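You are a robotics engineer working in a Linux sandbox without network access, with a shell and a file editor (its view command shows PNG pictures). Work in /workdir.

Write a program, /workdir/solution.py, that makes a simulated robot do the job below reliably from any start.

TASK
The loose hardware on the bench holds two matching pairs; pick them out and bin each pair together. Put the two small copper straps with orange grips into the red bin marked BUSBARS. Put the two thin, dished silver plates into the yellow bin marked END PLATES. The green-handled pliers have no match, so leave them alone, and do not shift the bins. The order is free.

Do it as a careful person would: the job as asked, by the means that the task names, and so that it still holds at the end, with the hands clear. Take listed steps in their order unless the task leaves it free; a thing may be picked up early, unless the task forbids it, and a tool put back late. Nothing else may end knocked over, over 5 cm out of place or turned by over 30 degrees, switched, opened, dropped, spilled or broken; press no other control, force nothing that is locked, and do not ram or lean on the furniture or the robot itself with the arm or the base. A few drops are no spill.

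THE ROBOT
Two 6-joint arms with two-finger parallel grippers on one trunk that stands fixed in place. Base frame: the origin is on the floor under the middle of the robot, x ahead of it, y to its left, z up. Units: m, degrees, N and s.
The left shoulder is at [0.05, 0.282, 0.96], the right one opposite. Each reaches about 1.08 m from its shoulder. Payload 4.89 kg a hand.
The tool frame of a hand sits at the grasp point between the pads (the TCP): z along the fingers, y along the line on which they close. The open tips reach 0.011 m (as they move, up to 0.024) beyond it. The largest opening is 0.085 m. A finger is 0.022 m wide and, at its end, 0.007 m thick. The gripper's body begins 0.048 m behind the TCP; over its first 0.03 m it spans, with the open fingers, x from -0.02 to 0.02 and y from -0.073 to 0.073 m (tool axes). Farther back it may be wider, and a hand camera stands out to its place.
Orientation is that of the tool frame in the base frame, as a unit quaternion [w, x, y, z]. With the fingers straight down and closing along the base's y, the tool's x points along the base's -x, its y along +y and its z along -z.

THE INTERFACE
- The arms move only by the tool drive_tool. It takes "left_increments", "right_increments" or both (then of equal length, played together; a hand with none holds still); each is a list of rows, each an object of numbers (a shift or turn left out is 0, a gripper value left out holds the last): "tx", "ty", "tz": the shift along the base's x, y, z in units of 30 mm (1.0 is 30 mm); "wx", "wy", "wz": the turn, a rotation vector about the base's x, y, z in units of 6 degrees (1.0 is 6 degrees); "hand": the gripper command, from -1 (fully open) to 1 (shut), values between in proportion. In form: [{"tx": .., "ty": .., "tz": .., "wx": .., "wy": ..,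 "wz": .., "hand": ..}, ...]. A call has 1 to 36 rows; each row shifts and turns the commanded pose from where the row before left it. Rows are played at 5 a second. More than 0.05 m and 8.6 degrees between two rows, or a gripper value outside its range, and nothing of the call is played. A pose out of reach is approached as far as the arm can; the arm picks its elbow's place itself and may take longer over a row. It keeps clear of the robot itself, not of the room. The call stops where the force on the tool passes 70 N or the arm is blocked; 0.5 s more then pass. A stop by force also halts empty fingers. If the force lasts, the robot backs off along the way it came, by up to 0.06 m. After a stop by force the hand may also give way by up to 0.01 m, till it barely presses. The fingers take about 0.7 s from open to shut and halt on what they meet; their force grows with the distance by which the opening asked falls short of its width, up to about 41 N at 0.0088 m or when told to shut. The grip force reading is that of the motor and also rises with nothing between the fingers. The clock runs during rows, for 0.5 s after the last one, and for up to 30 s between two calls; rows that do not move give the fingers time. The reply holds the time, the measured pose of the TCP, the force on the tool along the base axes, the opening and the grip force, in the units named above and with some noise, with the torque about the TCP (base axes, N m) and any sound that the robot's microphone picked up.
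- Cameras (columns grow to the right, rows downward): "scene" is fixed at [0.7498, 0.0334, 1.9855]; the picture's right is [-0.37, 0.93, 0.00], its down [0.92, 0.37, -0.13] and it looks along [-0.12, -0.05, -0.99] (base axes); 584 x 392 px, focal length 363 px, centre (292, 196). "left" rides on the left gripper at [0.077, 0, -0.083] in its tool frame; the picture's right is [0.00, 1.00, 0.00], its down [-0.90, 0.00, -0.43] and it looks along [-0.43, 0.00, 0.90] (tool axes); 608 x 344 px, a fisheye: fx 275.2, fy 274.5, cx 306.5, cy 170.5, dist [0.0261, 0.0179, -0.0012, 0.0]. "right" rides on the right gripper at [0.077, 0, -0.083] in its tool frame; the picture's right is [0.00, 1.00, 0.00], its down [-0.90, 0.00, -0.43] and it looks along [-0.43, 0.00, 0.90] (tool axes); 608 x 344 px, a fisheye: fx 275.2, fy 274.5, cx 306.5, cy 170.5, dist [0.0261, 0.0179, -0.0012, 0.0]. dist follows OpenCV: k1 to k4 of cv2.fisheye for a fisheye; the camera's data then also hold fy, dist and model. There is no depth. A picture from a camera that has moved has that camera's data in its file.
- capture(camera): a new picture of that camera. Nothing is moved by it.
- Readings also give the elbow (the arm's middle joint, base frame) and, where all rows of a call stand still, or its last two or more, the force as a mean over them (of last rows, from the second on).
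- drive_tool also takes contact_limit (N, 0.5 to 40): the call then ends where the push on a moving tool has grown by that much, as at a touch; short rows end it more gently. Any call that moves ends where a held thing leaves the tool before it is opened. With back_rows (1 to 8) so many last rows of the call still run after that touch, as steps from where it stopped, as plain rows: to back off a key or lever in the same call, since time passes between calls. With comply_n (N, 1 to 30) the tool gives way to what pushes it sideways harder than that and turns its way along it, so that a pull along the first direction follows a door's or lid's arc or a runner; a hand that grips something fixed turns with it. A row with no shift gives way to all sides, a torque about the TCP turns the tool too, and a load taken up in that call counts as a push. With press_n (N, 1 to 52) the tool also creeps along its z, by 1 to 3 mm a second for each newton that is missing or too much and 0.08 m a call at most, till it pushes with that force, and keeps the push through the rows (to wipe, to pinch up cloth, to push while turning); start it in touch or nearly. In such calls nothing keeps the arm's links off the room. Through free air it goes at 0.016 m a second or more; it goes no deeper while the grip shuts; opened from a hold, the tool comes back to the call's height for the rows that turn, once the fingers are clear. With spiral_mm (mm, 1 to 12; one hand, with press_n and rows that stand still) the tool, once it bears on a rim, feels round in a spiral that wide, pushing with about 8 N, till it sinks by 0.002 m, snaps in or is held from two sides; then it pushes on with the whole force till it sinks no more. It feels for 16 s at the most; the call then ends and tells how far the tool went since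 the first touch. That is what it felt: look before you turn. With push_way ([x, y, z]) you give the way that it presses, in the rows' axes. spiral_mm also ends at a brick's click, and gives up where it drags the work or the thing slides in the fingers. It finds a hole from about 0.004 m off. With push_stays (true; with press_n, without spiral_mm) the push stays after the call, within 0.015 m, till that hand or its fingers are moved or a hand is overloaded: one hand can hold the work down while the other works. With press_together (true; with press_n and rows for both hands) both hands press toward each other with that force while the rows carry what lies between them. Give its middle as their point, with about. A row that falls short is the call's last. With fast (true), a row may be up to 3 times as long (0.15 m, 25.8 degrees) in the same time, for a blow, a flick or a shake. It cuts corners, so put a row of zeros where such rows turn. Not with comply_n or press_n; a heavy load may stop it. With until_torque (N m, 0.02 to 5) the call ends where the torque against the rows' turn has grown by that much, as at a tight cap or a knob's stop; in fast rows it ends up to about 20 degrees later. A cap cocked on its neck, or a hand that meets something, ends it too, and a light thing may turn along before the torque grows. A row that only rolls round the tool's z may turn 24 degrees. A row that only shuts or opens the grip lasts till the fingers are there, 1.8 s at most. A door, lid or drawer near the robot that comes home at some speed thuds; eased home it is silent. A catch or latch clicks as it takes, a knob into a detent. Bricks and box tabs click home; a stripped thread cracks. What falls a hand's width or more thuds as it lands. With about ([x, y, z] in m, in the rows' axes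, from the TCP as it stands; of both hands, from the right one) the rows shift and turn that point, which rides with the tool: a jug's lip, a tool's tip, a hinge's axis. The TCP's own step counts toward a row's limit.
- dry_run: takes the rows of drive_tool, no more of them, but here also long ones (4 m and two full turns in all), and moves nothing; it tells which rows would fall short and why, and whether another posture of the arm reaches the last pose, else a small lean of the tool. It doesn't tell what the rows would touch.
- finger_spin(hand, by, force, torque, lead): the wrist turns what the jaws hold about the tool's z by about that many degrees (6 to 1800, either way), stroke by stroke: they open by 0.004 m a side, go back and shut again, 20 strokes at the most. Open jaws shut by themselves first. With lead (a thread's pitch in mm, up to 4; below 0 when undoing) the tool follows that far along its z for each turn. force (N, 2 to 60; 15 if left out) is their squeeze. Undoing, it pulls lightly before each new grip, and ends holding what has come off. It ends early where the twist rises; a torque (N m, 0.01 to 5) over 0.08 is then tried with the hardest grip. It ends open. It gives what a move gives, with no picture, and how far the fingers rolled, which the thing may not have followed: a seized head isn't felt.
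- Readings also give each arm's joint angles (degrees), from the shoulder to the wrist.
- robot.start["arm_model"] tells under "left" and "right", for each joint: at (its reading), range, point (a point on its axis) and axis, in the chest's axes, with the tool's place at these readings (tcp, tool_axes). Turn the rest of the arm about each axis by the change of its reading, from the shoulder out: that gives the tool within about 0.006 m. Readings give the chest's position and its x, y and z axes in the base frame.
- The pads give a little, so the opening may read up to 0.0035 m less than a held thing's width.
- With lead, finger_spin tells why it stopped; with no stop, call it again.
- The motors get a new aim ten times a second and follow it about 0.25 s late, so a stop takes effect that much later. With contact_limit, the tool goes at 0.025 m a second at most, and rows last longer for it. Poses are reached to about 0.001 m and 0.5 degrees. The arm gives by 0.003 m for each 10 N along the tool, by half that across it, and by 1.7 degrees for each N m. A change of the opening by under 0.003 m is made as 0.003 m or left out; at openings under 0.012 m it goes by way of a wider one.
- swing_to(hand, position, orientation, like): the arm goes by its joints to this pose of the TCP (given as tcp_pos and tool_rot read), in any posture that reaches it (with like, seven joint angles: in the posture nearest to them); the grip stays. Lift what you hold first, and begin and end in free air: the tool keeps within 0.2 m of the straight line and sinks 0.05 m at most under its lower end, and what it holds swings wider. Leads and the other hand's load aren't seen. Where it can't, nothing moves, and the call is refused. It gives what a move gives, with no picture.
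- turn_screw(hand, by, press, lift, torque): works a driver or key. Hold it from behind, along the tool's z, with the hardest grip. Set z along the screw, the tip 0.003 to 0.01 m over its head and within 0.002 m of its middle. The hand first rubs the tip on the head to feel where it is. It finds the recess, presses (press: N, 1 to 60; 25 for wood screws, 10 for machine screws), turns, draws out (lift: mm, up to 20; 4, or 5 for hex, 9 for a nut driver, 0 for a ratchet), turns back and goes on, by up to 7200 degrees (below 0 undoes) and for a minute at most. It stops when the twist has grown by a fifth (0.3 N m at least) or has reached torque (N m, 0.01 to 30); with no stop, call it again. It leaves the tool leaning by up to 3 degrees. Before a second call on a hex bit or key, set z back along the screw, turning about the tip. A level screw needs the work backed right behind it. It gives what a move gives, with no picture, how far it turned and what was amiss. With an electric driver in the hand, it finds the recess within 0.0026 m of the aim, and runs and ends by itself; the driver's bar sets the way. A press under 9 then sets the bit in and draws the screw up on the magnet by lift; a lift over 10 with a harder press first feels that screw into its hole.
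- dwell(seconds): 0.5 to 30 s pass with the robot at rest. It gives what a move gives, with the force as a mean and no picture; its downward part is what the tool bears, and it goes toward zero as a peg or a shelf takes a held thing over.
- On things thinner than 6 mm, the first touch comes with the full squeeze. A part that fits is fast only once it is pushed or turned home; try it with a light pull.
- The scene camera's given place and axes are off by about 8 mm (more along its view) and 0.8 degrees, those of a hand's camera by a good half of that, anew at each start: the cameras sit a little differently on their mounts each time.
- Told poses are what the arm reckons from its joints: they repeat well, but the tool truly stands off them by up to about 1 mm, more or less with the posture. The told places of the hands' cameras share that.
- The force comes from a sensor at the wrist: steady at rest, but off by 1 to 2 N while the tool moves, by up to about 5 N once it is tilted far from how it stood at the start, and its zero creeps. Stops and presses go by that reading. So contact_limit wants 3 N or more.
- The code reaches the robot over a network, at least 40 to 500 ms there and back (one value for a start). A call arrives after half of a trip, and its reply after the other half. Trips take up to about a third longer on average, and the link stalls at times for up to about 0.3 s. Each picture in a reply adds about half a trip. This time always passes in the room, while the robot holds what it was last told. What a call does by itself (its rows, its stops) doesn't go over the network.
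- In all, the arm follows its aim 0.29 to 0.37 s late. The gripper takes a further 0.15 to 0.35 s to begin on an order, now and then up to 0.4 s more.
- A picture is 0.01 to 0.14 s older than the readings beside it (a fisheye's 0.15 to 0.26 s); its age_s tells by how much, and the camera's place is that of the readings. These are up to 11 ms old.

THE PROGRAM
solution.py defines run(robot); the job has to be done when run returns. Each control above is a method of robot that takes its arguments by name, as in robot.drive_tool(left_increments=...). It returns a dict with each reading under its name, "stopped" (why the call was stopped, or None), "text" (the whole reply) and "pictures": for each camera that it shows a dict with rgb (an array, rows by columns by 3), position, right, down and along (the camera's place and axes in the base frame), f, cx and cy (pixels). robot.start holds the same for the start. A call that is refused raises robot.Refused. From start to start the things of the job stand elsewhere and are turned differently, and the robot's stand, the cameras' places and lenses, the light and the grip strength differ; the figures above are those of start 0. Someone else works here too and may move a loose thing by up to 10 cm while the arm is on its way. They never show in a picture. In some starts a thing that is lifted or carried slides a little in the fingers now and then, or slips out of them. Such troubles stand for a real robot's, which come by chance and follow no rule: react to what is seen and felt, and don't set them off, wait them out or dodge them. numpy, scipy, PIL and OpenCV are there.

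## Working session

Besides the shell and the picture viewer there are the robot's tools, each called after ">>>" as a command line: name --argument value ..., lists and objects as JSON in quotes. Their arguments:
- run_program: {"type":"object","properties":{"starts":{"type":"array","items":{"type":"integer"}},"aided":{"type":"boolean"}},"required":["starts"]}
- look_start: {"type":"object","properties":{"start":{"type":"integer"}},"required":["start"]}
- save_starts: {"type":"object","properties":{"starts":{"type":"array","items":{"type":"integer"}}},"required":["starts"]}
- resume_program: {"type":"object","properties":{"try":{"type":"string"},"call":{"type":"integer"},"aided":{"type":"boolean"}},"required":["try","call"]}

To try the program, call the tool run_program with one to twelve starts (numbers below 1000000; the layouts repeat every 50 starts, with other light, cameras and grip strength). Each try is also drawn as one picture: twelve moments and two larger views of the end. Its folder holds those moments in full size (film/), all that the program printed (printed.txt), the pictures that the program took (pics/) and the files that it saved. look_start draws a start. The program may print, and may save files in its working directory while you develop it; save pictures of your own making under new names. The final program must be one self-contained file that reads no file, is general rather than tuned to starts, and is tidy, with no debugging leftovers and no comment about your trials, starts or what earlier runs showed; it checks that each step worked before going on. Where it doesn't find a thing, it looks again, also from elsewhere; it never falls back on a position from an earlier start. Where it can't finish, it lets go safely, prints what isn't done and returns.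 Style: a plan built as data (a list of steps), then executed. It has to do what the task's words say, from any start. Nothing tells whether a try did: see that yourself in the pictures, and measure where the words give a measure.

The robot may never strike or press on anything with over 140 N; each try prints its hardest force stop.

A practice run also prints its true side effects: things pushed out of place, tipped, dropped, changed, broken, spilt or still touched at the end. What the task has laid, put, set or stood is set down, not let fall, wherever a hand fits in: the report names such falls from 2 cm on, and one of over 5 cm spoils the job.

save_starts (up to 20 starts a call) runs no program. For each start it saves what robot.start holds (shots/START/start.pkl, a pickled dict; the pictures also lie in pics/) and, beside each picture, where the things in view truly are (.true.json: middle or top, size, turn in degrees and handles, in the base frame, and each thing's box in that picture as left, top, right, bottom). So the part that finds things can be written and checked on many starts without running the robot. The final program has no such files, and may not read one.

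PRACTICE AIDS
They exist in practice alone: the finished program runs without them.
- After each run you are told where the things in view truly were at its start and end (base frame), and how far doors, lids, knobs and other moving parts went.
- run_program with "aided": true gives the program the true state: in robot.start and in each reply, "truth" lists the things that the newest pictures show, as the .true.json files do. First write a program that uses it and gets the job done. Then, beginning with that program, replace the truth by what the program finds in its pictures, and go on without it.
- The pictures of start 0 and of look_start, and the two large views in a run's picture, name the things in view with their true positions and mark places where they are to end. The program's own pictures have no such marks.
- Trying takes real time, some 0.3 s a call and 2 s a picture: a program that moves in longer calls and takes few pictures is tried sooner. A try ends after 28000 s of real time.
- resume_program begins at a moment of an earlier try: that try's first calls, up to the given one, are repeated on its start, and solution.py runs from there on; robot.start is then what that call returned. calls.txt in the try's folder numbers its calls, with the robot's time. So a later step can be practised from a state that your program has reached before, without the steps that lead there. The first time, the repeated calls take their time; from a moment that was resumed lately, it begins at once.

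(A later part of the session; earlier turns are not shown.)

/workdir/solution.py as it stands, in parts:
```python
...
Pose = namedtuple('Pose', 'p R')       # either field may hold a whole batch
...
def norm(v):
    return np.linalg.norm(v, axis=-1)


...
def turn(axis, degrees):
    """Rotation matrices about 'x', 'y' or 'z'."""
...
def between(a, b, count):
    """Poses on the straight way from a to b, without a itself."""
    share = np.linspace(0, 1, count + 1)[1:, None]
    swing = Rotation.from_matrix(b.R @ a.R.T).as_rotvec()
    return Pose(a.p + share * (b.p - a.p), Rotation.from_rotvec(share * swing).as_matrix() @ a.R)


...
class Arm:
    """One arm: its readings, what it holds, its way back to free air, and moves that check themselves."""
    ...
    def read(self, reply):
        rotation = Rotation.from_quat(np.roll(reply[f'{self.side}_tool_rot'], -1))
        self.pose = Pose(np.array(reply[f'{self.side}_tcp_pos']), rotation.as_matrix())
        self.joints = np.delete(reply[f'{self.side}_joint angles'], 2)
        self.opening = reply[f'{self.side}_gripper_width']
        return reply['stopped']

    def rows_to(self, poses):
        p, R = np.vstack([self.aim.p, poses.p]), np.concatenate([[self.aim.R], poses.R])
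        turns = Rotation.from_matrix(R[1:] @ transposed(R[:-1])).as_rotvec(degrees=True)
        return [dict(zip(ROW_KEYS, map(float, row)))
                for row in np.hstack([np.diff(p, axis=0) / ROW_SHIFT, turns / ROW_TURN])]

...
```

>>> run_program --starts '[0]' --aided true

```text
start 0: the program ran to its end; ended at 724 s after 380 calls; force stops 0; side effects: endplate on the floor; endplate was dropped, not set down; end plate was let fall 84 cm into its place; picture: runs/019_start0/film.png
truly, at the start (base frame, m): copper busbar middle [0.795, 0.319, 0.867], turned 110.0 degrees; parts bin middle [0.929, 0.102, 0.922], turned 4.0 degrees; copper busbar middle [0.624, -0.133, 0.867], turned -110.0 degrees; end plate middle [0.695, 0.086, 0.863], turned -169.0 degrees; parts bin middle [0.92, -0.131, 0.922], turned -90.0 degrees; end plate middle [0.754, -0.321, 0.863], turned -103.0 degrees
truly, at the end (base frame, m): copper busbar middle [0.893, 0.1, 0.871], turned 93.0 degrees; parts bin middle [0.929, 0.102, 0.922], turned 4.0 degrees; copper busbar middle [0.966, 0.105, 0.871], turned -86.0 degrees; end plate middle [0.958, -0.124, 0.867], turned -180.0 degrees; parts bin middle [0.921, -0.131, 0.922], turned -90.0 degrees; end plate middle [0.48, -0.002, 0.003], turned 2.0 degrees
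truly, parts that move: tester mode dial turns from 0 (shut) to 100 (open) degrees: 0 at the start, 0 to 0 on the way, 0 at the end; tester power switch turns from 0 (shut) to 90 (open) degrees: 0 at the start, 0 to 0 on the way, 0 at the end; tester start button slides from 0 (shut) to 5 (open) mm: -0 at the start, -0 to -0 on the way, -0 at the end; press screw handwheel turns from 0 (shut) to 1800 (open) degrees: 0 at the start, 0 to 0 on the way, 0 at the end; tester probe lid turns from 0 (shut) to 108 (open) degrees: 108 at the start, 108 to 108 on the way, 108 at the end; reader trigger button slides from 0 (shut) to 5 (open) mm: -0 at the start, -0 to -0 on the way, -0 at the end; press jaw slides from 0 (shut) to 20 (open) mm: 0 at the start, 0 to 0 on the way, 0 at the end
0,0 d3.0) cpu0.0
    [338] touch -5.6 mm
Starting over: the right hand found nothing where it should have touched.
[339] t=649 survey 
    [344] look scene h1.13 edge 0.591/0.000 red(0.929,0.102,-86 e0,0,0 d3.0) yellow(0.921,-0.131,-180 e0,0,0 d3.0) strap(0.893,0.100,93 e0,0,0 d3.0) strap(0.966,0.105,-86 e0,0,0 d3.0) pliers(0.721,0.431,0 NOTRUTH d3.0) cpu0.8
[344] t=658 slide plate [ 0.48  -0.002] 2
    plan_pinch None cpu0.1
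    plan_slide right cost 1.26 len 0.14 to [ 0.621 -0.   ] turn -2 cpu0.4
    [349] look right h0.31 edge 0.592/0.000 strap(0.893,0.100,93 e0,0,0 d3.0) strap(0.966,0.105,-86 e0,0,0 d3.0) plate(0.480,-0.002,2 e0,0,0 d3.0) red(0.929,0.102,-86 e0,0,0 d3.0) yellow(0.921,-0.131,-180 e0,0,0 d3.0) cpu0.0
    [354] look right h0.24 edge 0.591/-0.003 strap(0.893,0.100,93 e0,0,0 d3.0) strap(0.966,0.105,-86 e0,0,0 d3.0) plate(0.480,-0.002,2 e0,0,0 d3.0) red(0.929,0.102,-86 e0,0,0 d3.0) yellow(0.921,-0.131,-180 e0,0,0 d3.0) cpu0.0
    [358] look right h0.13 edge 0.591/0.000 strap(0.893,0.100,93 e0,0,0 d3.0) strap(0.966,0.105,-86 e0,0,0 d3.0) plate(0.480,-0.002,2 e0,0,0 d3.0) red(0.929,0.102,-86 e0,0,0 d3.0) yellow(0.921,-0.131,-180 e0,0,0 d3.0) cpu0.0
    [359] touch -6.3 mm
Starting over: the right hand found nothing where it should have touched.
[360] t=688 survey 
    [365] look scene h1.13 edge 0.591/0.000 red(0.929,0.102,-86 e0,0,0 d3.0) yellow(0.921,-0.131,-180 e0,0,0 d3.0) strap(0.893,0.100,93 e0,0,0 d3.0) strap(0.966,0.105,-86 e0,0,0 d3.0) pliers(0.721,0.431,0 NOTRUTH d3.0) cpu0.9
[365] t=696 slide plate [ 0.48  -0.002] 2
    plan_pinch None cpu0.0
    plan_slide right cost 1.26 len 0.14 to [ 0.621 -0.   ] turn -2 cpu0.3
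    [370] look right h0.31 edge 0.591/0.004 strap(0.893,0.100,93 e0,0,0 d3.0) strap(0.966,0.105,-86 e0,0,0 d3.0) plate(0.480,-0.002,2 e0,0,0 d3.0) red(0.929,0.102,-86 e0,0,0 d3.0) yellow(0.921,-0.131,-180 e0,0,0 d3.0) cpu0.0
    [375] look right h0.24 edge 0.592/0.000 strap(0.893,0.100,93 e0,0,0 d3.0) strap(0.966,0.105,-86 e0,0,0 d3.0) plate(0.480,-0.002,2 e0,0,0 d3.0) red(0.929,0.102,-86 e0,0,0 d3.0) yellow(0.921,-0.131,-180 e0,0,0 d3.0) cpu0.0
    [379] look right h0.13 edge 0.591/0.002 strap(0.893,0.100,93 e0,0,0 d3.0) strap(0.966,0.105,-86 e0,0,0 d3.0) plate(0.480,-0.002,2 e0,0,0 d3.0) red(0.929,0.102,-86 e0,0,0 d3.0) yellow(0.921,-0.131,-180 e0,0,0 d3.0) cpu0.0
    [380] touch -5.2 mm
Starting over: the right hand found nothing where it should have touched.
{'strap': 2, 'plate': 1}
end t=724 calls 380 pics 63 cpu 79
```

```bash
cd /workdir; cut -c1-230 runs/019_start0/printed.txt | head -120; ls runs/019_start0 runs/019_start0/pics | head -30
```

```text
[0] t=0 survey 
    [7] look scene h1.13 edge 0.581/0.007 red(0.919,0.093,-86 e-10,-9,0 d17.9) yellow(0.908,-0.138,-180 e-12,-7,0 d18.0) strap(0.613,-0.139,72 e-11,-6,2 d18.0) strap(0.787,0.312,108 e-8,-7,-2 d18.2) plate(0.685,0.080,10 e-10,-6,-1
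[7] t=10 inspect red [0.919 0.093] -86
    [12] look right h0.42 edge 0.581/0.007 strap(0.795,0.319,110 e0,0,0 d3.0) strap(0.624,-0.133,-110 e0,0,0 d3.0) plate(0.695,0.086,-169 e0,0,0 d3.0) plate(0.754,-0.321,-103 e0,0,0 d3.0) red(0.929,0.102,-86 e0,0,0 d3.0) yellow(0.
[12] t=21 inspect pliers [0.716 0.433] 0
    [20] look left h0.22 edge 0.591/0.000 strap(0.795,0.319,110 e0,0,0 d3.0) strap(0.624,-0.133,-110 e0,0,0 d3.0) plate(0.695,0.086,-169 e0,0,0 d3.0) plate(0.754,-0.321,-103 e0,0,0 d3.0) pliers(0.721,0.431,0 e0,0,0 d3.0) red(0.929
[20] t=37 pick strap [ 0.624 -0.133] -110
    plan_pick left cost 1.93 w 0.044 op 0.068 lean 16 relay False cpu3.9
    [25] look left h0.24 edge 0.592/0.000 strap(0.795,0.319,110 e0,0,0 d3.0) strap(0.624,-0.133,-110 e0,0,0 d3.0) plate(0.695,0.086,-169 e0,0,0 d3.0) plate(0.754,-0.321,-103 e0,0,0 d3.0) red(0.929,0.102,-86 e0,0,0 d3.0) yellow(0.9
    [29] look left h0.14 edge 0.592/0.000 strap(0.795,0.319,110 e0,0,0 d3.0) strap(0.664,-0.218,-107 e0,0,0 d3.0) plate(0.695,0.086,-169 e0,0,0 d3.0) plate(0.754,-0.321,-103 e0,0,0 d3.0) red(0.929,0.102,-86 e0,0,0 d3.0) yellow(0.9
    plan_pick left cost 1.57 w 0.044 op 0.068 lean 16 relay False cpu2.6
    [36] look left h0.24 edge 0.592/0.000 strap(0.795,0.319,110 e0,0,0 d3.0) strap(0.664,-0.218,-107 e0,0,0 d3.0) plate(0.695,0.086,-169 e0,0,0 d3.0) plate(0.754,-0.321,-103 e0,0,0 d3.0) red(0.929,0.102,-86 e0,0,0 d3.0) yellow(0.9
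    [40] look left h0.14 edge 0.592/0.000 strap(0.795,0.319,110 e0,0,0 d3.0) strap(0.664,-0.218,-107 e0,0,0 d3.0) plate(0.695,0.086,-169 e0,0,0 d3.0) plate(0.754,-0.321,-103 e0,0,0 d3.0) red(0.929,0.102,-86 e0,0,0 d3.0) yellow(0.9
    [41] take opening 0.0440
[42] t=82 set_down strap [ 0.664 -0.218] -107
    [47] look left h0.33 edge 0.592/0.000 strap(0.795,0.319,110 e0,0,0 d3.0) plate(0.695,0.086,-169 e0,0,0 d3.0) plate(0.754,-0.321,-103 e0,0,0 d3.0) pliers(0.721,0.431,0 e0,0,0 d3.0) red(0.929,0.102,-86 e0,0,0 d3.0) yellow(0.920,
        in hand: off (tool axes, mm) [ 0.3  0.1 -0.4] yaw -86.0 want -86 tilt 0 want 0
      [50] stop: stopped in row 3 (left hand): the force on the tool changed by as much as was asked; the c
    [50] touch -1.8 mm
[52] t=106 check strap [0.965 0.105] -86
[52] t=106 inspect strap [0.965 0.105] -86
    [58] look left h0.34 edge 0.592/0.000 strap(0.795,0.319,110 e0,0,0 d3.0) strap(0.966,0.105,-86 e0,0,0 d3.0) plate(0.695,0.086,-169 e0,0,0 d3.0) plate(0.754,-0.321,-103 e0,0,0 d3.0) pliers(0.721,0.431,0 e0,0,0 d3.0) red(0.929,0
[58] t=111 pick strap [0.795 0.319] 110
    plan_pick left cost 4.26 w 0.044 op 0.068 lean 8 relay False cpu6.7
    [63] look left h0.31 edge 0.592/0.000 strap(0.795,0.319,110 e0,0,0 d3.0) strap(0.966,0.105,-86 e0,0,0 d3.0) plate(0.695,0.086,-169 e0,0,0 d3.0) plate(0.754,-0.321,-103 e0,0,0 d3.0) pliers(0.721,0.431,0 e0,0,0 d3.0) red(0.929,0
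    [67] look left h0.13 edge 0.592/0.000 strap(0.795,0.319,110 e0,0,0 d3.0) strap(0.966,0.105,-86 e0,0,0 d3.0) plate(0.695,0.086,-169 e0,0,0 d3.0) plate(0.754,-0.321,-103 e0,0,0 d3.0) pliers(0.721,0.431,0 e0,0,0 d3.0) red(0.929,0
    [68] take opening 0.0440
[69] t=145 set_down strap [0.795 0.319] 110
    [74] look left h0.32 edge 0.592/0.000 strap(0.966,0.105,-86 e0,0,0 d3.0) plate(0.695,0.086,-169 e0,0,0 d3.0) plate(0.754,-0.321,-103 e0,0,0 d3.0) pliers(0.721,0.431,0 e0,0,0 d3.0) red(0.929,0.102,-86 e0,0,0 d3.0) yellow(0.920,
        in hand: off (tool axes, mm) [1.6 0.4 1. ] yaw 93.0 want 93 tilt 16 want 16
      [77] stop: stopped in row 3 (left hand): the force on the tool changed by as much as was asked; the c
    [77] touch -1.6 mm
[79] t=165 check strap [0.893 0.099] 93
[79] t=165 inspect strap [0.893 0.099] 93
    [88] look right h0.25 edge 0.592/0.000 strap(0.966,0.105,-86 e0,0,0 d3.0) strap(0.893,0.100,93 e0,0,0 d3.0) plate(0.695,0.086,-169 e0,0,0 d3.0) plate(0.754,-0.321,-103 e0,0,0 d3.0) pliers(0.721,0.431,0 e0,0,0 d3.0) red(0.929,0
[88] t=184 slide plate [0.695 0.086] -169
    plan_pinch None cpu0.0
    plan_slide left cost 1.12 len 0.08 to [0.622 0.06 ] turn -1 cpu0.4
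    [96] look left h0.31 edge 0.590/0.003 strap(0.893,0.100,93 e0,0,0 d3.0) strap(0.966,0.105,-86 e0,0,0 d3.0) plate(0.695,0.086,-169 e0,0,0 d3.0) plate(0.754,-0.321,-103 e0,0,0 d3.0) pliers(0.721,0.431,0 e0,0,0 d3.0) red(0.929,0.
    [101] look left h0.24 edge 0.591/-0.007 strap(0.893,0.100,93 e0,0,0 d3.0) strap(0.966,0.105,-86 e0,0,0 d3.0) plate(0.695,0.086,-169 e0,0,0 d3.0) plate(0.754,-0.321,-103 e0,0,0 d3.0) pliers(0.721,0.431,0 e0,0,0 d3.0) red(0.929,
    [105] look left h0.14 edge 0.591/-0.001 strap(0.893,0.100,93 e0,0,0 d3.0) strap(0.966,0.105,-86 e0,0,0 d3.0) plate(0.695,0.086,-169 e0,0,0 d3.0) plate(0.754,-0.321,-103 e0,0,0 d3.0) pliers(0.721,0.431,0 e0,0,0 d3.0) red(0.929,
      [106] stop: stopped in row 10 (left hand): the force on the tool changed by as much as was asked; the 
    [106] touch -0.3 mm
      [108] stop: stopped in row 1 (left hand): the held thing left the tool; the commanded pose is now the 
    [113] look left h0.24 edge 0.590/0.001 strap(0.893,0.100,93 e0,0,0 d3.0) strap(0.966,0.105,-86 e0,0,0 d3.0) plate(0.754,-0.321,-103 e0,0,0 d3.0) plate(0.629,0.062,-170 e0,0,0 d3.0) pliers(0.721,0.431,0 e0,0,0 d3.0) red(0.929,0
    plan_pinch right cost 0.74 psi 10 from [-0.039 -0.007  0.   ] grip [0.    0.    0.076] cpu0.1
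[113] t=231 pinch plate [0.629 0.062] -170
    plan_pinch right cost 0.74 psi 10 from [-0.039 -0.007  0.   ] grip [0.    0.    0.076] cpu0.0
    [122] look right h0.13 edge 0.593/0.038 strap(0.893,0.100,93 e0,0,0 d3.0) strap(0.966,0.105,-86 e0,0,0 d3.0) plate(0.629,0.062,-170 e0,0,0 d3.0) plate(0.754,-0.321,-103 e0,0,0 d3.0) pliers(0.721,0.431,0 e0,0,0 d3.0) red(0.929,
    [125] take opening 0.0060
[126] t=264 lay plate [0.629 0.062] -170
    [131] look right h0.39 edge 0.593/0.038 strap(0.893,0.100,93 e0,0,0 d3.0) strap(0.966,0.105,-86 e0,0,0 d3.0) plate(0.754,-0.321,-103 e0,0,0 d3.0) red(0.929,0.102,-86 e0,0,0 d3.0) yellow(0.920,-0.131,-180 e0,0,0 d3.0) cpu0.0
        in hand: off (tool axes, mm) [-4.6  0.7 10.3] yaw -174.0 want 0 tilt 60 want 60
      [134] stop: stopped in row 10 (right hand): the force on the tool changed by as much as was asked; the
    [134] touch 10.8 mm
      [137] stop: stopped in row 8 (right hand): the force on the tool changed by as much as was asked; the 
    [137] touch -1.3 mm
[147] t=305 check plate [ 0.952 -0.131] -180
    [153] look right h0.35 edge 0.592/0.003 strap(0.893,0.100,93 e0,0,0 d3.0) strap(0.966,0.105,-86 e0,0,0 d3.0) plate(0.754,-0.321,-103 e0,0,0 d3.0) red(0.929,0.102,-86 e0,0,0 d3.0) yellow(0.921,-0.131,-180 e0,0,0 d3.0) cpu0.0
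[153] t=310 slide plate [ 0.754 -0.321] -103
    plan_pinch None cpu0.0
    plan_slide right cost 2.49 len 0.41 to [0.622 0.03 ] turn -72 cpu0.3
    [158] look right h0.50 edge 0.592/0.003 strap(0.893,0.100,93 e0,0,0 d3.0) strap(0.966,0.105,-86 e0,0,0 d3.0) plate(0.754,-0.321,-103 e0,0,0 d3.0) red(0.929,0.102,-86 e0,0,0 d3.0) yellow(0.921,-0.131,-180 e0,0,0 d3.0) cpu0.0
    [163] look right h0.24 edge 0.592/0.003 strap(0.893,0.100,93 e0,0,0 d3.0) strap(0.966,0.105,-86 e0,0,0 d3.0) plate(0.754,-0.321,-103 e0,0,0 d3.0) red(0.929,0.102,-86 e0,0,0 d3.0) yellow(0.921,-0.131,-180 e0,0,0 d3.0) cpu0.0
    [167] look right h0.13 edge 0.592/0.003 strap(0.893,0.100,93 e0,0,0 d3.0) strap(0.966,0.105,-86 e0,0,0 d3.0) plate(0.754,-0.321,-103 e0,0,0 d3.0) red(0.929,0.102,-86 e0,0,0 d3.0) yellow(0.921,-0.131,-180 e0,0,0 d3.0) cpu0.0
      [168] stop: stopped in row 10 (right hand): the force on the tool changed by as much as was asked; the
    [168] touch 0.0 mm
    [175] look right h0.24 edge 0.592/0.000 strap(0.893,0.100,93 e0,0,0 d3.0) strap(0.966,0.105,-86 e0,0,0 d3.0) plate(0.480,-0.002,2 e0,0,0 d3.0) pliers(0.721,0.431,0 e0,0,0 d3.0) red(0.929,0.102,-86 e0,0,0 d3.0) yellow(0.921,-0.
[175] t=356 inspect plate [0.623 0.03 ] -175
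    [180] look right h0.25 edge 0.592/0.000 strap(0.893,0.100,93 e0,0,0 d3.0) strap(0.966,0.105,-86 e0,0,0 d3.0) plate(0.480,-0.002,2 e0,0,0 d3.0) red(0.929,0.102,-86 e0,0,0 d3.0) yellow(0.921,-0.131,-180 e0,0,0 d3.0) cpu0.0
    [185] look right h0.52 edge 0.592/0.000 strap(0.893,0.100,93 e0,0,0 d3.0) strap(0.966,0.105,-86 e0,0,0 d3.0) plate(0.480,-0.002,2 e0,0,0 d3.0) red(0.929,0.102,-86 e0,0,0 d3.0) yellow(0.921,-0.131,-180 e0,0,0 d3.0) cpu0.0
    [193] look left h0.48 edge 0.591/-0.004 strap(0.893,0.100,93 e0,0,0 d3.0) strap(0.966,0.105,-86 e0,0,0 d3.0) plate(0.480,-0.002,2 e0,0,0 d3.0) red(0.929,0.102,-86 e0,0,0 d3.0) yellow(0.921,-0.131,-180 e0,0,0 d3.0) cpu0.0
Starting over: the plate is not where it was.
[193] t=382 survey 
    [197] look scene h1.13 edge 0.591/-0.004 red(0.929,0.102,-86 e0,0,0 d3.0) yellow(0.921,-0.131,-180 e0,0,0 d3.0) strap(0.893,0.100,93 e0,0,0 d3.0) strap(0.966,0.105,-86 e0,0,0 d3.0) pliers(0.721,0.431,0 NOTRUTH d3.0) cpu0.9
[197] t=390 slide plate [ 0.48  -0.002] 2
    plan_pinch None cpu0.1
    plan_slide right cost 1.27 len 0.14 to [ 0.621 -0.   ] turn -2 cpu0.3
    [202] look right h0.31 edge 0.592/0.000 strap(0.893,0.100,93 e0,0,0 d3.0) strap(0.966,0.105,-86 e0,0,0 d3.0) plate(0.480,-0.002,2 e0,0,0 d3.0) red(0.929,0.102,-86 e0,0,0 d3.0) yellow(0.921,-0.131,-180 e0,0,0 d3.0) cpu0.0
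    [207] look right h0.24 edge 0.591/-0.003 strap(0.893,0.100,93 e0,0,0 d3.0) strap(0.966,0.105,-86 e0,0,0 d3.0) plate(0.480,-0.002,2 e0,0,0 d3.0) red(0.929,0.102,-86 e0,0,0 d3.0) yellow(0.921,-0.131,-180 e0,0,0 d3.0) cpu0.0
    [211] look right h0.13 edge 0.592/0.000 strap(0.893,0.100,93 e0,0,0 d3.0) strap(0.966,0.105,-86 e0,0,0 d3.0) plate(0.480,-0.002,2 e0,0,0 d3.0) red(0.929,0.102,-86 e0,0,0 d3.0) yellow(0.921,-0.131,-180 e0,0,0 d3.0) cpu0.0
    [212] touch -4.6 mm
Starting over: the right hand found nothing where it should have touched.
[213] t=420 survey 
    [218] look scene h1.13 edge 0.592/0.000 red(0.929,0.102,-86 e0,0,0 d3.0) yellow(0.921,-0.131,-180 e0,0,0 d3.0) strap(0.893,0.100,93 e0,0,0 d3.0) strap(0.966,0.105,-86 e0,0,0 d3.0) pliers(0.721,0.431,0 NOTRUTH d3.0) cpu0.9
[218] t=428 slide plate [ 0.48  -0.002] 2
    plan_pinch None cpu0.0
    plan_slide right cost 1.27 len 0.14 to [ 0.622 -0.   ] turn -2 cpu0.3
    [223] look right h0.31 edge 0.592/0.000 strap(0.893,0.100,93 e0,0,0 d3.0) strap(0.966,0.105,-86 e0,0,0 d3.0) plate(0.480,-0.002,2 e0,0,0 d3.0) red(0.929,0.102,-86 e0,0,0 d3.0) yellow(0.921,-0.131,-180 e0,0,0 d3.0) cpu0.0
    [228] look right h0.24 edge 0.592/-0.005 strap(0.893,0.100,93 e0,0,0 d3.0) strap(0.966,0.105,-86 e0,0,0 d3.0) plate(0.480,-0.002,2 e0,0,0 d3.0) red(0.929,0.102,-86 e0,0,0 d3.0) yellow(0.921,-0.131,-180 e0,0,0 d3.0) cpu0.0
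    [232] look right h0.13 edge 0.591/-0.004 strap(0.893,0.100,93 e0,0,0 d3.0) strap(0.966,0.105,-86 e0,0,0 d3.0) plate(0.480,-0.002,2 e0,0,0 d3.0) red(0.929,0.102,-86 e0,0,0 d3.0) yellow(0.921,-0.131,-180 e0,0,0 d3.0) cpu0.0
    [233] touch -5.5 mm
Starting over: the right hand found nothing where it should have touched.
[234] t=458 survey 
    [239] look scene h1.13 edge 0.591/-0.004 red(0.929,0.102,-86 e0,0,0 d3.0) yellow(0.921,-0.131,-180 e0,0,0 d3.0) strap(0.893,0.100,93 e0,0,0 d3.0) strap(0.966,0.105,-86 e0,0,0 d3.0) pliers(0.721,0.431,0 NOTRUTH d3.0) cpu0.9
[239] t=466 slide plate [ 0.48  -0.002] 2
    plan_pinch None cpu0.0
    plan_slide right cost 1.27 len 0.14 to [ 0.621 -0.   ] turn -2 cpu0.3
    [244] look right h0.31 edge 0.592/0.000 strap(0.893,0.100,93 e0,0,0 d3.0) strap(0.966,0.105,-86 e0,0,0 d3.0) plate(0.480,-0.002,2 e0,0,0 d3.0) red(0.929,0.102,-86 e0,0,0 d3.0) yellow(0.921,-0.131,-180 e0,0,0 d3.0) cpu0.0
    [249] look right h0.24 edge 0.591/0.000 strap(0.893,0.100,93 e0,0,0 d3.0) strap(0.966,0.105,-86 e0,0,0 d3.0) plate(0.480,-0.002,2 e0,0,0 d3.0) red(0.929,0.102,-86 e0,0,0 d3.0) yellow(0.921,-0.131,-180 e0,0,0 d3.0) cpu0.0
    [253] look right h0.13 edge 0.591/0.000 strap(0.893,0.100,93 e0,0,0 d3.0) strap(0.966,0.105,-86 e0,0,0 d3.0) plate(0.480,-0.002,2 e0,0,0 d3.0) red(0.929,0.102,-86 e0,0,0 d3.0) yellow(0.921,-0.131,-180 e0,0,0 d3.0) cpu0.0
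    [254] touch -4.3 mm
Starting over: the right hand found nothing where it should have touched.
[255] t=496 survey 
    [260] look scene h1.13 edge 0.591/0.000 red(0.929,0.102,-86 e0,0,0 d3.0) yellow(0.921,-0.131,-180 e0,0,0 d3.0) strap(0.893,0.100,93 e0,0,0 d3.0) strap(0.966,0.105,-86 e0,0,0 d3.0) pliers(0.721,0.431,0 NOTRUTH d3.0) cpu0.8
[260] t=505 slide plate [ 0.48  -0.002] 2
    plan_pinch None cpu0.0
    plan_slide right cost 1.26 len 0.14 to [ 0.621 -0.   ] turn -2 cpu0.2
    [265] look right h0.31 edge 0.591/0.000 strap(0.893,0.100,93 e0,0,0 d3.0) strap(0.966,0.105,-86 e0,0,0 d3.0) plate(0.480,-0.002,2 e0,0,0 d3.0) red(0.929,0.102,-86 e0,0,0 d3.0) yellow(0.921,-0.131,-180 e0,0,0 d3.0) cpu0.0
    [270] look right h0.24 edge 0.591/0.000 strap(0.893,0.100,93 e0,0,0 d3.0) strap(0.966,0.105,-86 e0,0,0 d3.0) plate(0.480,-0.002,2 e0,0,0 d3.0) red(0.929,0.102,-86 e0,0,0 d3.0) yellow(0.921,-0.131,-180 e0,0,0 d3.0) cpu0.0
    [274] look right h0.13 edge 0.591/0.000 strap(0.893,0.100,93 e0,0,0 d3.0) strap(0.966,0.105,-86 e0,0,0 d3.0) plate(0.480,-0.002,2 e0,0,0 d3.0) red(0.929,0.102,-86 e0,0,0 d3.0) yellow(0.921,-0.131,-180 e0,0,0 d3.0) cpu0.0
    [275] touch -5.8 mm
Starting over: the right hand found nothing where it should have touched.
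[276] t=535 survey 
    [281] look scene h1.13 edge 0.591/0.000 red(0.929,0.102,-86 e0,0,0 d3.0) yellow(0.921,-0.131,-180 e0,0,0 d3.0) strap(0.893,0.100,93 e0,0,0 d3.0) strap(0.966,0.105,-86 e0,0,0 d3.0) pliers(0.721,0.431,0 NOTRUTH d3.0) cpu0.8
[281] t=543 slide plate [ 0.48  -0.002] 2
    plan_pinch None cpu0.0
    plan_slide right cost 1.26 len 0.14 to [ 0.621 -0.   ] turn -2 cpu0.3
    [286] look right h0.31 edge 0.591/0.000 strap(0.893,0.100,93 e0,0,0 d3.0) strap(0.966,0.105,-86 e0,0,0 d3.0) plate(0.480,-0.002,2 e0,0,0 d3.0) red(0.929,0.102,-86 e0,0,0 d3.0) yellow(0.921,-0.131,-180 e0,0,0 d3.0) cpu0.0
    [291] look right h0.24 edge 0.591/0.000 strap(0.893,0.100,93 e0,0,0 d3.0) strap(0.966,0.105,-86 e0,0,0 d3.0) plate(0.480,-0.002,2 e0,0,0 d3.0) red(0.929,0.102,-86 e0,0,0 d3.0) yellow(0.921,-0.131,-180 e0,0,0 d3.0) cpu0.0
runs/019_start0:
calls.txt
film
film.png
pics
printed.txt
solution.py
views.pkl

runs/019_start0/pics:
000_left.json
000_left.png
000_right.json
000_right.png
000_scene.json
000_scene.png
008_scene.json
008_scene.png
014_right.json
014_right.png
024_left.json
024_left.png
031_left.json
031_left.png
036_left.json
036_left.png
045_left.json
045_left.png
050_left.json
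050_left.png
```

View /workdir/runs/019_start0/film.png

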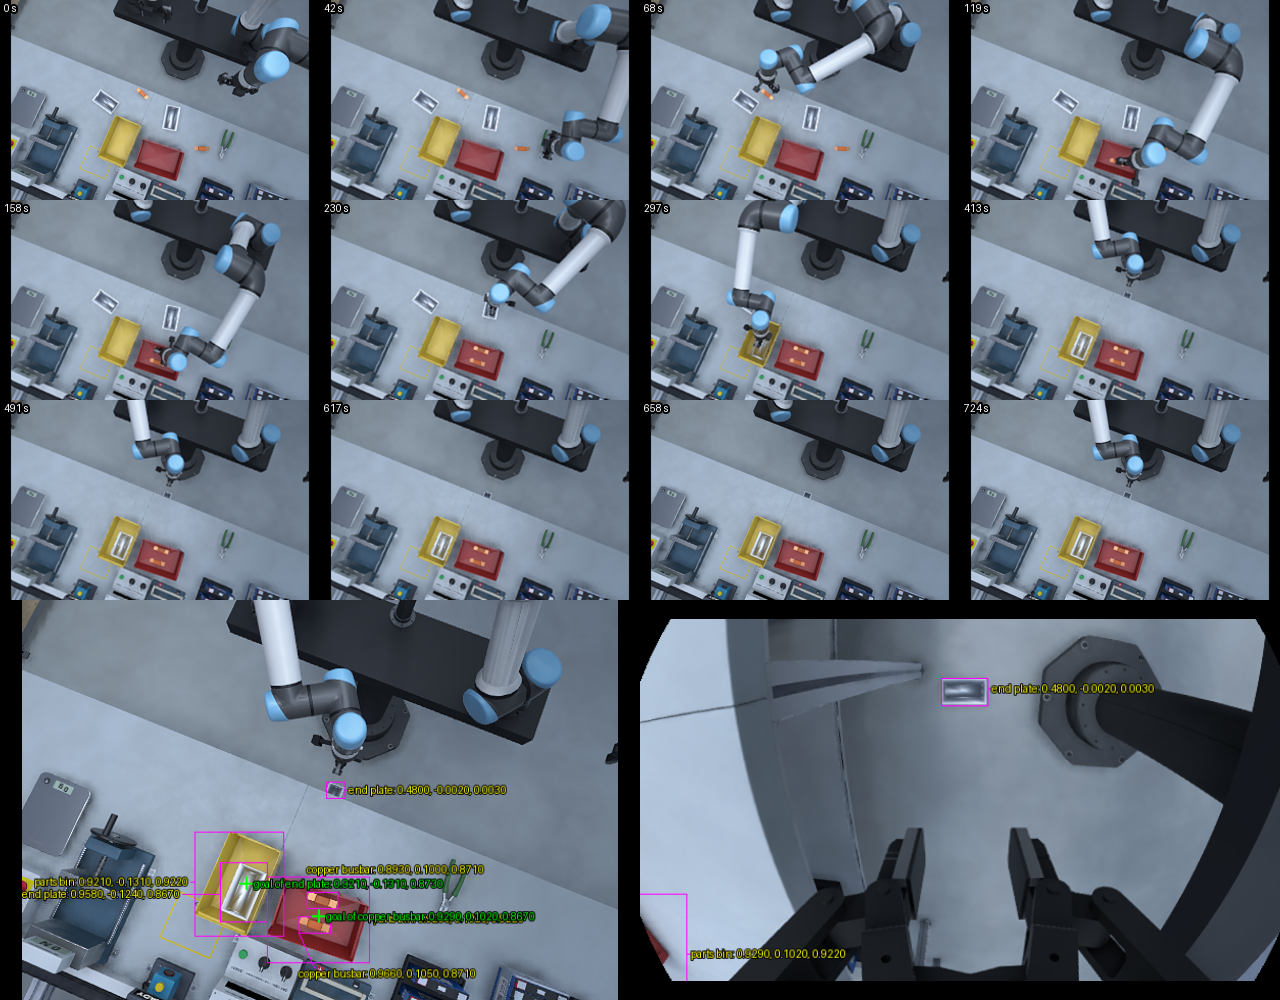

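```bash
cd /workdir; sed -n 160,180p runs/019_start0/calls.txt; cat > dev/peek.py <<'EOF'
def run(robot):
    s=robot.start
    for k in s:
        if k.startswith(('right_','left_')) or k in('t','stopped'): print(k,s[k])
    for cam in ('scene','right'):
        r=robot.capture(camera=cam)
        for t in r.get('truth',[]):
            if 'yaw' in t: print(cam,t['name'],t['centre'],t['yaw'],t['tilt'])
EOF
cp dev/peek.py solution.py
```

```text
160 323.3 s drive_tool
161 324.4 s dwell
162 325.6 s dwell
163 325.7 s capture
164 327.9 s drive_tool
165 332.8 s drive_tool
166 334.0 s dwell
167 334.1 s capture
168 337.2 s drive_tool
169 345.1 s drive_tool
170 350.2 s drive_tool
171 351.1 s drive_tool
172 353.1 s drive_tool
173 354.6 s drive_tool
174 355.7 s dwell
175 355.8 s capture
176 356.7 s dry_run
177 357.6 s drive_tool
178 358.8 s dwell
179 359.9 s dwell
180 360.1 s capture
```

>>> resume_program --try "019_start0" --call 169 --aided true

```text
start 0: the program ran to its end; ended at 346 s after 2 calls; force stops 0; side effects: endplate is still touched; picture: runs/020_start0/film.png
truly, at the start (base frame, m): copper busbar middle [0.795, 0.319, 0.867], turned 110.0 degrees; parts bin middle [0.929, 0.102, 0.922], turned 4.0 degrees; copper busbar middle [0.624, -0.133, 0.867], turned -110.0 degrees; end plate middle [0.695, 0.086, 0.863], turned -169.0 degrees; parts bin middle [0.92, -0.131, 0.922], turned -90.0 degrees; end plate middle [0.754, -0.321, 0.863], turned -103.0 degrees
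truly, at the end (base frame, m): copper busbar middle [0.893, 0.1, 0.871], turned 93.0 degrees; parts bin middle [0.929, 0.102, 0.922], turned 4.0 degrees; copper busbar middle [0.966, 0.105, 0.871], turned -86.0 degrees; end plate middle [0.958, -0.124, 0.867], turned -180.0 degrees; parts bin middle [0.921, -0.131, 0.922], turned -90.0 degrees; end plate middle [0.62, -0.143, 0.863], turned -153.0 degrees
truly, parts that move: tester mode dial turns from 0 (shut) to 100 (open) degrees: 0 at the start, 0 to 0 on the way, 0 at the end; tester power switch turns from 0 (shut) to 90 (open) degrees: 0 at the start, 0 to 0 on the way, 0 at the end; tester start button slides from 0 (shut) to 5 (open) mm: -0 at the start, -0 to -0 on the way, -0 at the end; press screw handwheel turns from 0 (shut) to 1800 (open) degrees: 0 at the start, 0 to 0 on the way, 0 at the end; reader trigger button slides from 0 (shut) to 5 (open) mm: -0 at the start, -0 to -0 on the way, -0 at the end; press jaw slides from 0 (shut) to 20 (open) mm: 0 at the start, 0 to 0 on the way, 0 at the end
stopped None
t 345.1
left_tcp_pos [0.3498, 0.5791, 1.2202]
left_tool_rot [0.003, 0.002, 1.0, -0.002]
left_ft_force [-0.3, -0.2, -0.1]
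left_wrist_torque [0.02, -0.03, 0.0]
left_gripper_width 0.0853
left_finger_force 0.1
left_joint angles [-52.9, -24.0, 0.0, 97.1, 73.1, 89.7, -53.0]
left_elbow [-0.0392, 0.278, 1.348]
right_tcp_pos [0.6281, -0.1173, 0.8883]
right_tool_rot [-0.001, 0.502, 0.865, -0.003]
right_ft_force [0.1, -5.4, 10.3]
right_wrist_torque [-0.1, 0.21, 0.09]
right_gripper_width 0.04
right_finger_force 2.2
right_joint angles [16.1, 27.7, 0.0, 94.0, 121.4, 90.2, 76.3]
right_elbow [0.2481, -0.3589, 1.3359]
scene copper busbar [0.893, 0.1, 0.871] 93.0 0
scene parts bin [0.929, 0.102, 0.922] 4.0 0
scene copper busbar [0.966, 0.105, 0.871] -86.0 0
scene end plate [0.958, -0.124, 0.867] -180.0 0
scene parts bin [0.921, -0.131, 0.922] -90.0 0
scene end plate [0.62, -0.143, 0.863] -153.0 0
right copper busbar [0.893, 0.1, 0.871] 93.0 0
right parts bin [0.929, 0.102, 0.922] 4.0 0
right copper busbar [0.966, 0.105, 0.871] -86.0 0
right end plate [0.958, -0.124, 0.867] -180.0 0
right parts bin [0.921, -0.131, 0.922] -90.0 0
right end plate [0.62, -0.143, 0.863] -153.0 0
```

>>> resume_program --try "019_start0" --call 170 --aided true

```text
start 0: the program ran to its end; ended at 351 s after 2 calls; force stops 0; side effects: endplate is still touched; picture: runs/021_start0/film.png
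truly, at the start (base frame, m): copper busbar middle [0.795, 0.319, 0.867], turned 110.0 degrees; parts bin middle [0.929, 0.102, 0.922], turned 4.0 degrees; copper busbar middle [0.624, -0.133, 0.867], turned -110.0 degrees; end plate middle [0.695, 0.086, 0.863], turned -169.0 degrees; parts bin middle [0.92, -0.131, 0.922], turned -90.0 degrees; end plate middle [0.754, -0.321, 0.863], turned -103.0 degrees
truly, at the end (base frame, m): copper busbar middle [0.893, 0.1, 0.871], turned 93.0 degrees; parts bin middle [0.929, 0.102, 0.922], turned 4.0 degrees; copper busbar middle [0.966, 0.105, 0.871], turned -86.0 degrees; end plate middle [0.958, -0.124, 0.867], turned -180.0 degrees; parts bin middle [0.921, -0.131, 0.922], turned -90.0 degrees; end plate middle [0.586, 0.008, 0.863], turned 162.0 degrees; pliers middle [0.721, 0.431, 0.868], turned 0.0 degrees
stopped None
t 350.2
left_tcp_pos [0.35, 0.579, 1.2202]
left_tool_rot [0.003, 0.002, 1.0, -0.002]
left_ft_force [0.1, 0.4, -0.5]
left_wrist_torque [-0.05, 0.02, 0.0]
left_gripper_width 0.0853
left_finger_force 0.1
left_joint angles [-52.8, -24.0, 0.0, 97.1, 73.1, 89.7, -53.0]
left_elbow [-0.0392, 0.278, 1.348]
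right_tcp_pos [0.6224, 0.03, 0.8884]
right_tool_rot [0.001, 0.674, 0.738, 0.001]
right_ft_force [0.0, -5.2, 12.1]
right_wrist_torque [-0.06, 0.18, 0.04]
right_gripper_width 0.04
right_finger_force 1.7
right_joint angles [28.0, 36.8, 0.0, 79.0, 115.9, 90.1, 112.7]
right_elbow [0.2811, -0.2949, 1.2999]
scene copper busbar [0.893, 0.1, 0.871] 93.0 0
scene parts bin [0.929, 0.102, 0.922] 4.0 0
scene copper busbar [0.966, 0.105, 0.871] -86.0 0
scene end plate [0.958, -0.124, 0.867] -180.0 0
scene parts bin [0.921, -0.131, 0.922] -90.0 0
scene end plate [0.586, 0.008, 0.863] 162.0 0
scene pliers [0.721, 0.431, 0.868] 0.0 1
right copper busbar [0.893, 0.1, 0.871] 93.0 0
right parts bin [0.929, 0.102, 0.922] 4.0 0
right copper busbar [0.966, 0.105, 0.871] -86.0 0
right end plate [0.958, -0.124, 0.867] -180.0 0
right parts bin [0.921, -0.131, 0.922] -90.0 0
right end plate [0.586, 0.008, 0.863] 162.0 0
right pliers [0.721, 0.431, 0.868] 0.0 1
```

```bash
cd /workdir; cut -c1-220 runs/014_start0/printed.txt; cut -c1-200 runs/013_start0/printed.txt | sed 's/ j \[.*//' ; cut -c1-200 runs/010_start0/printed.txt | sed 's/ j \[.*//'
```

```text
0.04 12 orbit 0.3 turn 58.0 of 60 slip [0. 0.] z 0.8888 [0.7, -1.5, 11.1] [-0.03, 0.05, 0.0] None None
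0.04 22 orbit 0.3 turn -58.0 of -60 slip [5. 0.] z 0.8884 [-1.9, -5.4, 20.9] [-0.1, 0.3, 0.07] None None
0.04 22 orbit 0.15 turn 55.0 of 60 slip [ 3. -1.] z 0.8888 [0.5, -3.0, 21.1] [-0.2, 0.16, 0.01] None stopped in row 3 (right hand): the held thing left the tool; the commanded pose is now the measured one
0.04 22 zig 0.3 turn -53.0 of -60 slip [3. 1.] z 0.8885 [0.4, 4.9, 22.8] [-0.12, 0.17, -0.05] None stopped in row 3 (right hand): the held thing left the tool; the commanded pose is now the measured one
0.04 22 zig 0.15 turn 48.0 of 60 slip [4. 7.] z 0.8879 [-1.6, 5.3, 20.9] [0.37, 0.14, -0.14] None stopped in row 3 (right hand): the held thing left the tool; the commanded pose is now the measured one
0.04 12 zig 0.3 turn -54.0 of -60 slip [3. 5.] z 0.8884 [1.2, 4.4, 11.7] [0.0, 0.02, 0.0] None None
0.025 22 zig 0.3 turn 56.0 of 60 slip [2. 6.] z 0.8896 [0.6, 8.3, 21.6] [0.2, 0.08, -0.07] None stopped in row 3 (right hand): the held thing left the tool; the commanded pose is now the measured one
0.05 22 zig 0.15 turn -55.0 of -60 slip [8. 1.] z 0.8857 [-1.5, 0.9, 21.1] [0.02, 0.21, -0.01] None stopped in row 4 (right hand): the held thing left the tool; the commanded pose is now the measured one
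0.05 22 orbit 0.15 turn 56.0 of 60 slip [ 1. -3.] z 0.8875 [0.3, -2.6, 22.2] [0.49, 0.18, -0.02] None stopped in row 3 (right hand): the held thing left the tool; the commanded pose is now the measured one
0.04 30 zig 0.15 turn -49.0 of -60 slip [7. 4.] z 0.8879 [0.5, 3.7, 30.4] [-0.06, -0.03, -0.06] None stopped in row 4 (right hand): the held thing left the tool; the commanded pose is now the measured one
0.04 22 zig 0.08 turn 24.0 of 60 slip [5. 0.] z 0.8881 [2.4, 5.5, 22.3] [0.21, 0.13, -0.13] None stopped in row 3 (right hand): the held thing left the tool; the commanded pose is now the measured one

touch 0.04 12 t 13.1 p [0.6947, 0.0861, 0.8884] F [-0.1, 0.1, 0.6] T [-0.02, -0.02, 0.01] w 0.04 gf 0.2
drag 0.695 0.086 11 t 14.0 p [0.6949, 0.0861, 0.8883] F [-1.0, -0.9, 9.0] T [-0.05, 0.11, 0.01] w 0.04 gf 0.5
       [0.695, 0.086, 0.863] 11.0 0
drag 0.680 -0.010 56 t 17.3 p [0.682, -0.0082, 0.8882] F [2.4, 4.7, 11.0] T [0.19, 0.15, -0.06] w 0.0407 gf 2.7
       [0.684, -0.006, 0.863] 54.0 0
drag 0.680 0.140 101 t 21.2 p [0.6797, 0.1368, 0.8881] F [-1.4, -4.9, 12.0] T [-0.11, 0.1, -0.03] w 0.0407 gf 3.1
       [0.68, 0.134, 0.863] 96.0 0
drag 0.680 0.000 11 t 22.3 p [0.6798, 0.1381, 0.8889] F [-0.2, 0.0, -0.2] T [0.01, -0.05, 0.02] w 0.0396 gf 0.0
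       [0.68, 0.134, 0.863] 96.0 0
drag 0.680 0.086 11 t 27.9 p [0.6808, 0.0865, 0.8883] F [1.5, 2.1, 10.2] T [-0.05, -0.11, 0.17] w 0.04 gf 1.0
       [0.693, 0.113, 0.863] 81.0 0
       [0.693, 0.113, 0.863] 81.0 0

touch 0.052 12 t 38.9 p [0.6928, 0.1137, 0.8867] F [-0.1, -0.5, 0.9] T [0.11, 0.0, 0.01] w 0.0517 gf 0.1
drag 0.693 0.113 81 t 39.8 p [0.6928, 0.1134, 0.8865] F [-2.0, 0.6, 9.5] T [0.03, 0.08, 0.01] w 0.0519 gf 1.3
       [0.693, 0.113, 0.863] 81.0 0
drag 0.680 -0.010 126 t 43.3 p [0.6819, -0.0088, 0.8862] F [3.6, 6.3, 12.6] T [0.25, 0.21, -0.15] w 0.0524 gf 3.0
       [0.678, 0.016, 0.863] 120.0 0
drag 0.680 0.140 171 t 47.2 p [0.6799, 0.1364, 0.8863] F [0.0, -5.2, 11.9] T [0.1, -0.02, -0.03] w 0.0524 gf 3.0
       [0.664, 0.151, 0.863] 164.0 0
drag 0.680 0.000 81 t 52.8 p [0.6798, 0.0029, 0.8861] F [0.3, 3.4, 12.3] T [0.23, 0.12, 0.11] w 0.0528 gf 3.4
       [0.692, 0.046, 0.863] 104.0 0
drag 0.680 0.086 81 t 54.7 p [0.6798, 0.0829, 0.8863] F [1.0, -4.6, 11.0] T [-0.07, 0.15, 0.02] w 0.0524 gf 3.5
       [0.692, 0.121, 0.863] 103.0 0
       [0.692, 0.122, 0.863] 103.0 0
Traceback (most recent call last):
  File "solution.py", line 123, in run
    jgo(A,K,c+[0,0,0.08],R);A.grip(cmd(w))
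    ~~~^^^^^^^^^^^^^^^^^^^^
  File "solution.py", line 98, in jgo
    q0=jq(A);q=K.ik(np.array(p),R,q0 if seed is None else seed);assert q is not None
                                                                       ^^^^^^^^^^^^^
AssertionError
 t 8.1 p [0.695, 0.0853, 0.9655] F [-0.1, 0.0, 0.2] T [0.01, 0.0, 0.0] w 0.0799 gf 0.0
touch t 11.3 p [0.6952, 0.0856, 0.8788] F [0.2, -0.5, 1.0] T [0.08, 0.01, 0.0] w 0.0804 gf 0.5
drag 0.695 0.086 11 t 12.3 p [0.6954, 0.0857, 0.8785] F [0.4, -3.4, 7.3] T [0.04, 0.14, 0.0] w 0.0808 gf 2.9
[([0.695, 0.086, 0.863], -169.0, 0)]
drag 0.695 0.086 71 t 16.2 p [0.695, 0.0868, 0.8739] F [0.2, -0.3, 9.9] T [0.0, 0.05, -0.13] w 0.0804 gf 4.4
[([0.695, 0.086, 0.863], -169.0, 0)]
drag 0.695 0.086 11 t 20.9 p [0.6952, 0.0857, 0.852] F [1.0, -0.3, 19.6] T [-0.12, 0.18, 0.21] w 0.0864 gf 7.0
[([0.694, 0.087, 0.863], -176.0, 0)]
drag 0.66 0.02 71 t 25.7 p [0.6612, 0.0191, 0.8518] F [-1.7, -2.1, 14.0] T [0.09, 0.07, 0.01] w 0.0864 gf 6.1
[([0.664, 0.025, 0.863], -129.0, 0)]
drag 0.66 0.2 91 t 29.2 p [0.6602, 0.1999, 0.8524] F [-0.1, -3.4, 12.2] T [0.29, 0.14, 0.09] w 0.086 gf 4.4
[([0.661, 0.203, 0.863], -109.0, 0)]
drag 0.622 0.05 0 t 33.9 p [0.6212, 0.0505, 0.8517] F [-3.6, -0.2, 17.9] T [-0.1, 0.16, 0.0] w 0.0868 gf 9.0
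[([0.627, 0.051, 0.863], 162.0, 0)]
[([0.627, 0.051, 0.863], 162.0, 0)]
```

```bash
cd /workdir; cat dev/sheet.py; python dev/sheet.py dev/out/a.png 2 1 runs/020_start0/pics/*[1-9]*_right.png runs/021_start0/pics/*[1-9]*_right.png $(ls runs/019_start0/pics/*right.png | sed -n '12,13p'); ls runs/020_start0/pics runs/019_start0/pics/*right.png | head -40
```

```text
import sys,cv2,numpy as np,glob
out=sys.argv[1];cols=int(sys.argv[2]);sc=float(sys.argv[3]);fs=sys.argv[4:]
ims=[]
for f in fs:
    im=cv2.imread(f); im=cv2.resize(im,None,fx=sc,fy=sc,interpolation=cv2.INTER_CUBIC if sc>1 else cv2.INTER_AREA)
    cv2.putText(im,'/'.join(f.split('/')[-3::2]),(3,14),0,.45,(0,255,255),1);ims.append(im)
H=max(i.shape[0] for i in ims);W=max(i.shape[1] for i in ims)
rows=-(-len(ims)//cols)
S=np.zeros((rows*H,cols*W,3),np.uint8)
for k,i in enumerate(ims): S[k//cols*H:k//cols*H+i.shape[0],k%cols*W:k%cols*W+i.shape[1]]=i
cv2.imwrite(out,S)
runs/019_start0/pics/000_right.png
runs/019_start0/pics/014_right.png
runs/019_start0/pics/109_right.png
runs/019_start0/pics/148_right.png
runs/019_start0/pics/158_right.png
runs/019_start0/pics/182_right.png
runs/019_start0/pics/188_right.png
runs/019_start0/pics/193_right.png
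runs/019_start0/pics/198_right.png
runs/019_start0/pics/207_right.png
runs/019_start0/pics/212_right.png
runs/019_start0/pics/217_right.png
runs/019_start0/pics/235_right.png
runs/019_start0/pics/240_right.png
runs/019_start0/pics/245_right.png
runs/019_start0/pics/257_right.png
runs/019_start0/pics/262_right.png
runs/019_start0/pics/267_right.png
runs/019_start0/pics/279_right.png
runs/019_start0/pics/284_right.png
runs/019_start0/pics/289_right.png
runs/019_start0/pics/301_right.png
runs/019_start0/pics/306_right.png
runs/019_start0/pics/310_right.png
runs/019_start0/pics/323_right.png
runs/019_start0/pics/328_right.png
runs/019_start0/pics/332_right.png
runs/019_start0/pics/345_right.png
runs/019_start0/pics/350_right.png
runs/019_start0/pics/354_right.png
runs/019_start0/pics/367_right.png
runs/019_start0/pics/372_right.png
runs/019_start0/pics/376_right.png
runs/019_start0/pics/389_right.png
runs/019_start0/pics/394_right.png
runs/019_start0/pics/398_right.png
runs/019_start0/pics/411_right.png
runs/019_start0/pics/416_right.png
runs/019_start0/pics/420_right.png
```

```bash
cd /workdir; cat dev/src/[a-e]_*.py > dev/base.py; cat dev/base.py > solution.py; cat >> solution.py <<'EOF'
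def tr(robot,arm):
    r=robot.capture(camera='right')
    t=min((t for t in r['truth'] if t['name']=='end plate'),key=lambda t:norm(np.array(t['centre'][:2])-arm.pose.p[:2]))
    return np.array(t['centre']),t['yaw']
def run(robot):
    np.set_printoptions(suppress=True,precision=4,linewidth=200)
    A=Arm(robot,'right')
    P0=A.pose;print(P0.p)
    way=[(0.70,-0.31,0),(0.66,-0.28,0),(0.66,-0.23,0),(0.66,-0.18,0),(0.66,-0.13,0),(0.66,-0.08,0),(0.66,-0.03,0),(0.66,0.02,0),(0.66,0.07,0),(0.66,0.17,0),(0.66,-0.1,0)]
    for x,y,a in way:
        g=Pose(np.array([x,y,A.pose.p[2]]),turn('z',a)@P0.R)
        n=int(norm(g.p-A.pose.p)/0.008)+1
        poses=between(A.pose,g,n)
        rep=robot.drive_tool(right_increments=([{'tx':0.}]*3+A.rows_to(poses))[:36],press_n=12);A.read(rep);A.aim=A.pose
        c,yaw=tr(robot,A)
        print(A.pose.p,'off',((c-A.pose.p)[:2]*1000).round(),'yaw',yaw,rep['right_ft_force'],rep['right_wrist_torque'],rep['right_gripper_width'],rep['stopped'])
    print(rep['text'])
EOF
```

```text
(no output)
```

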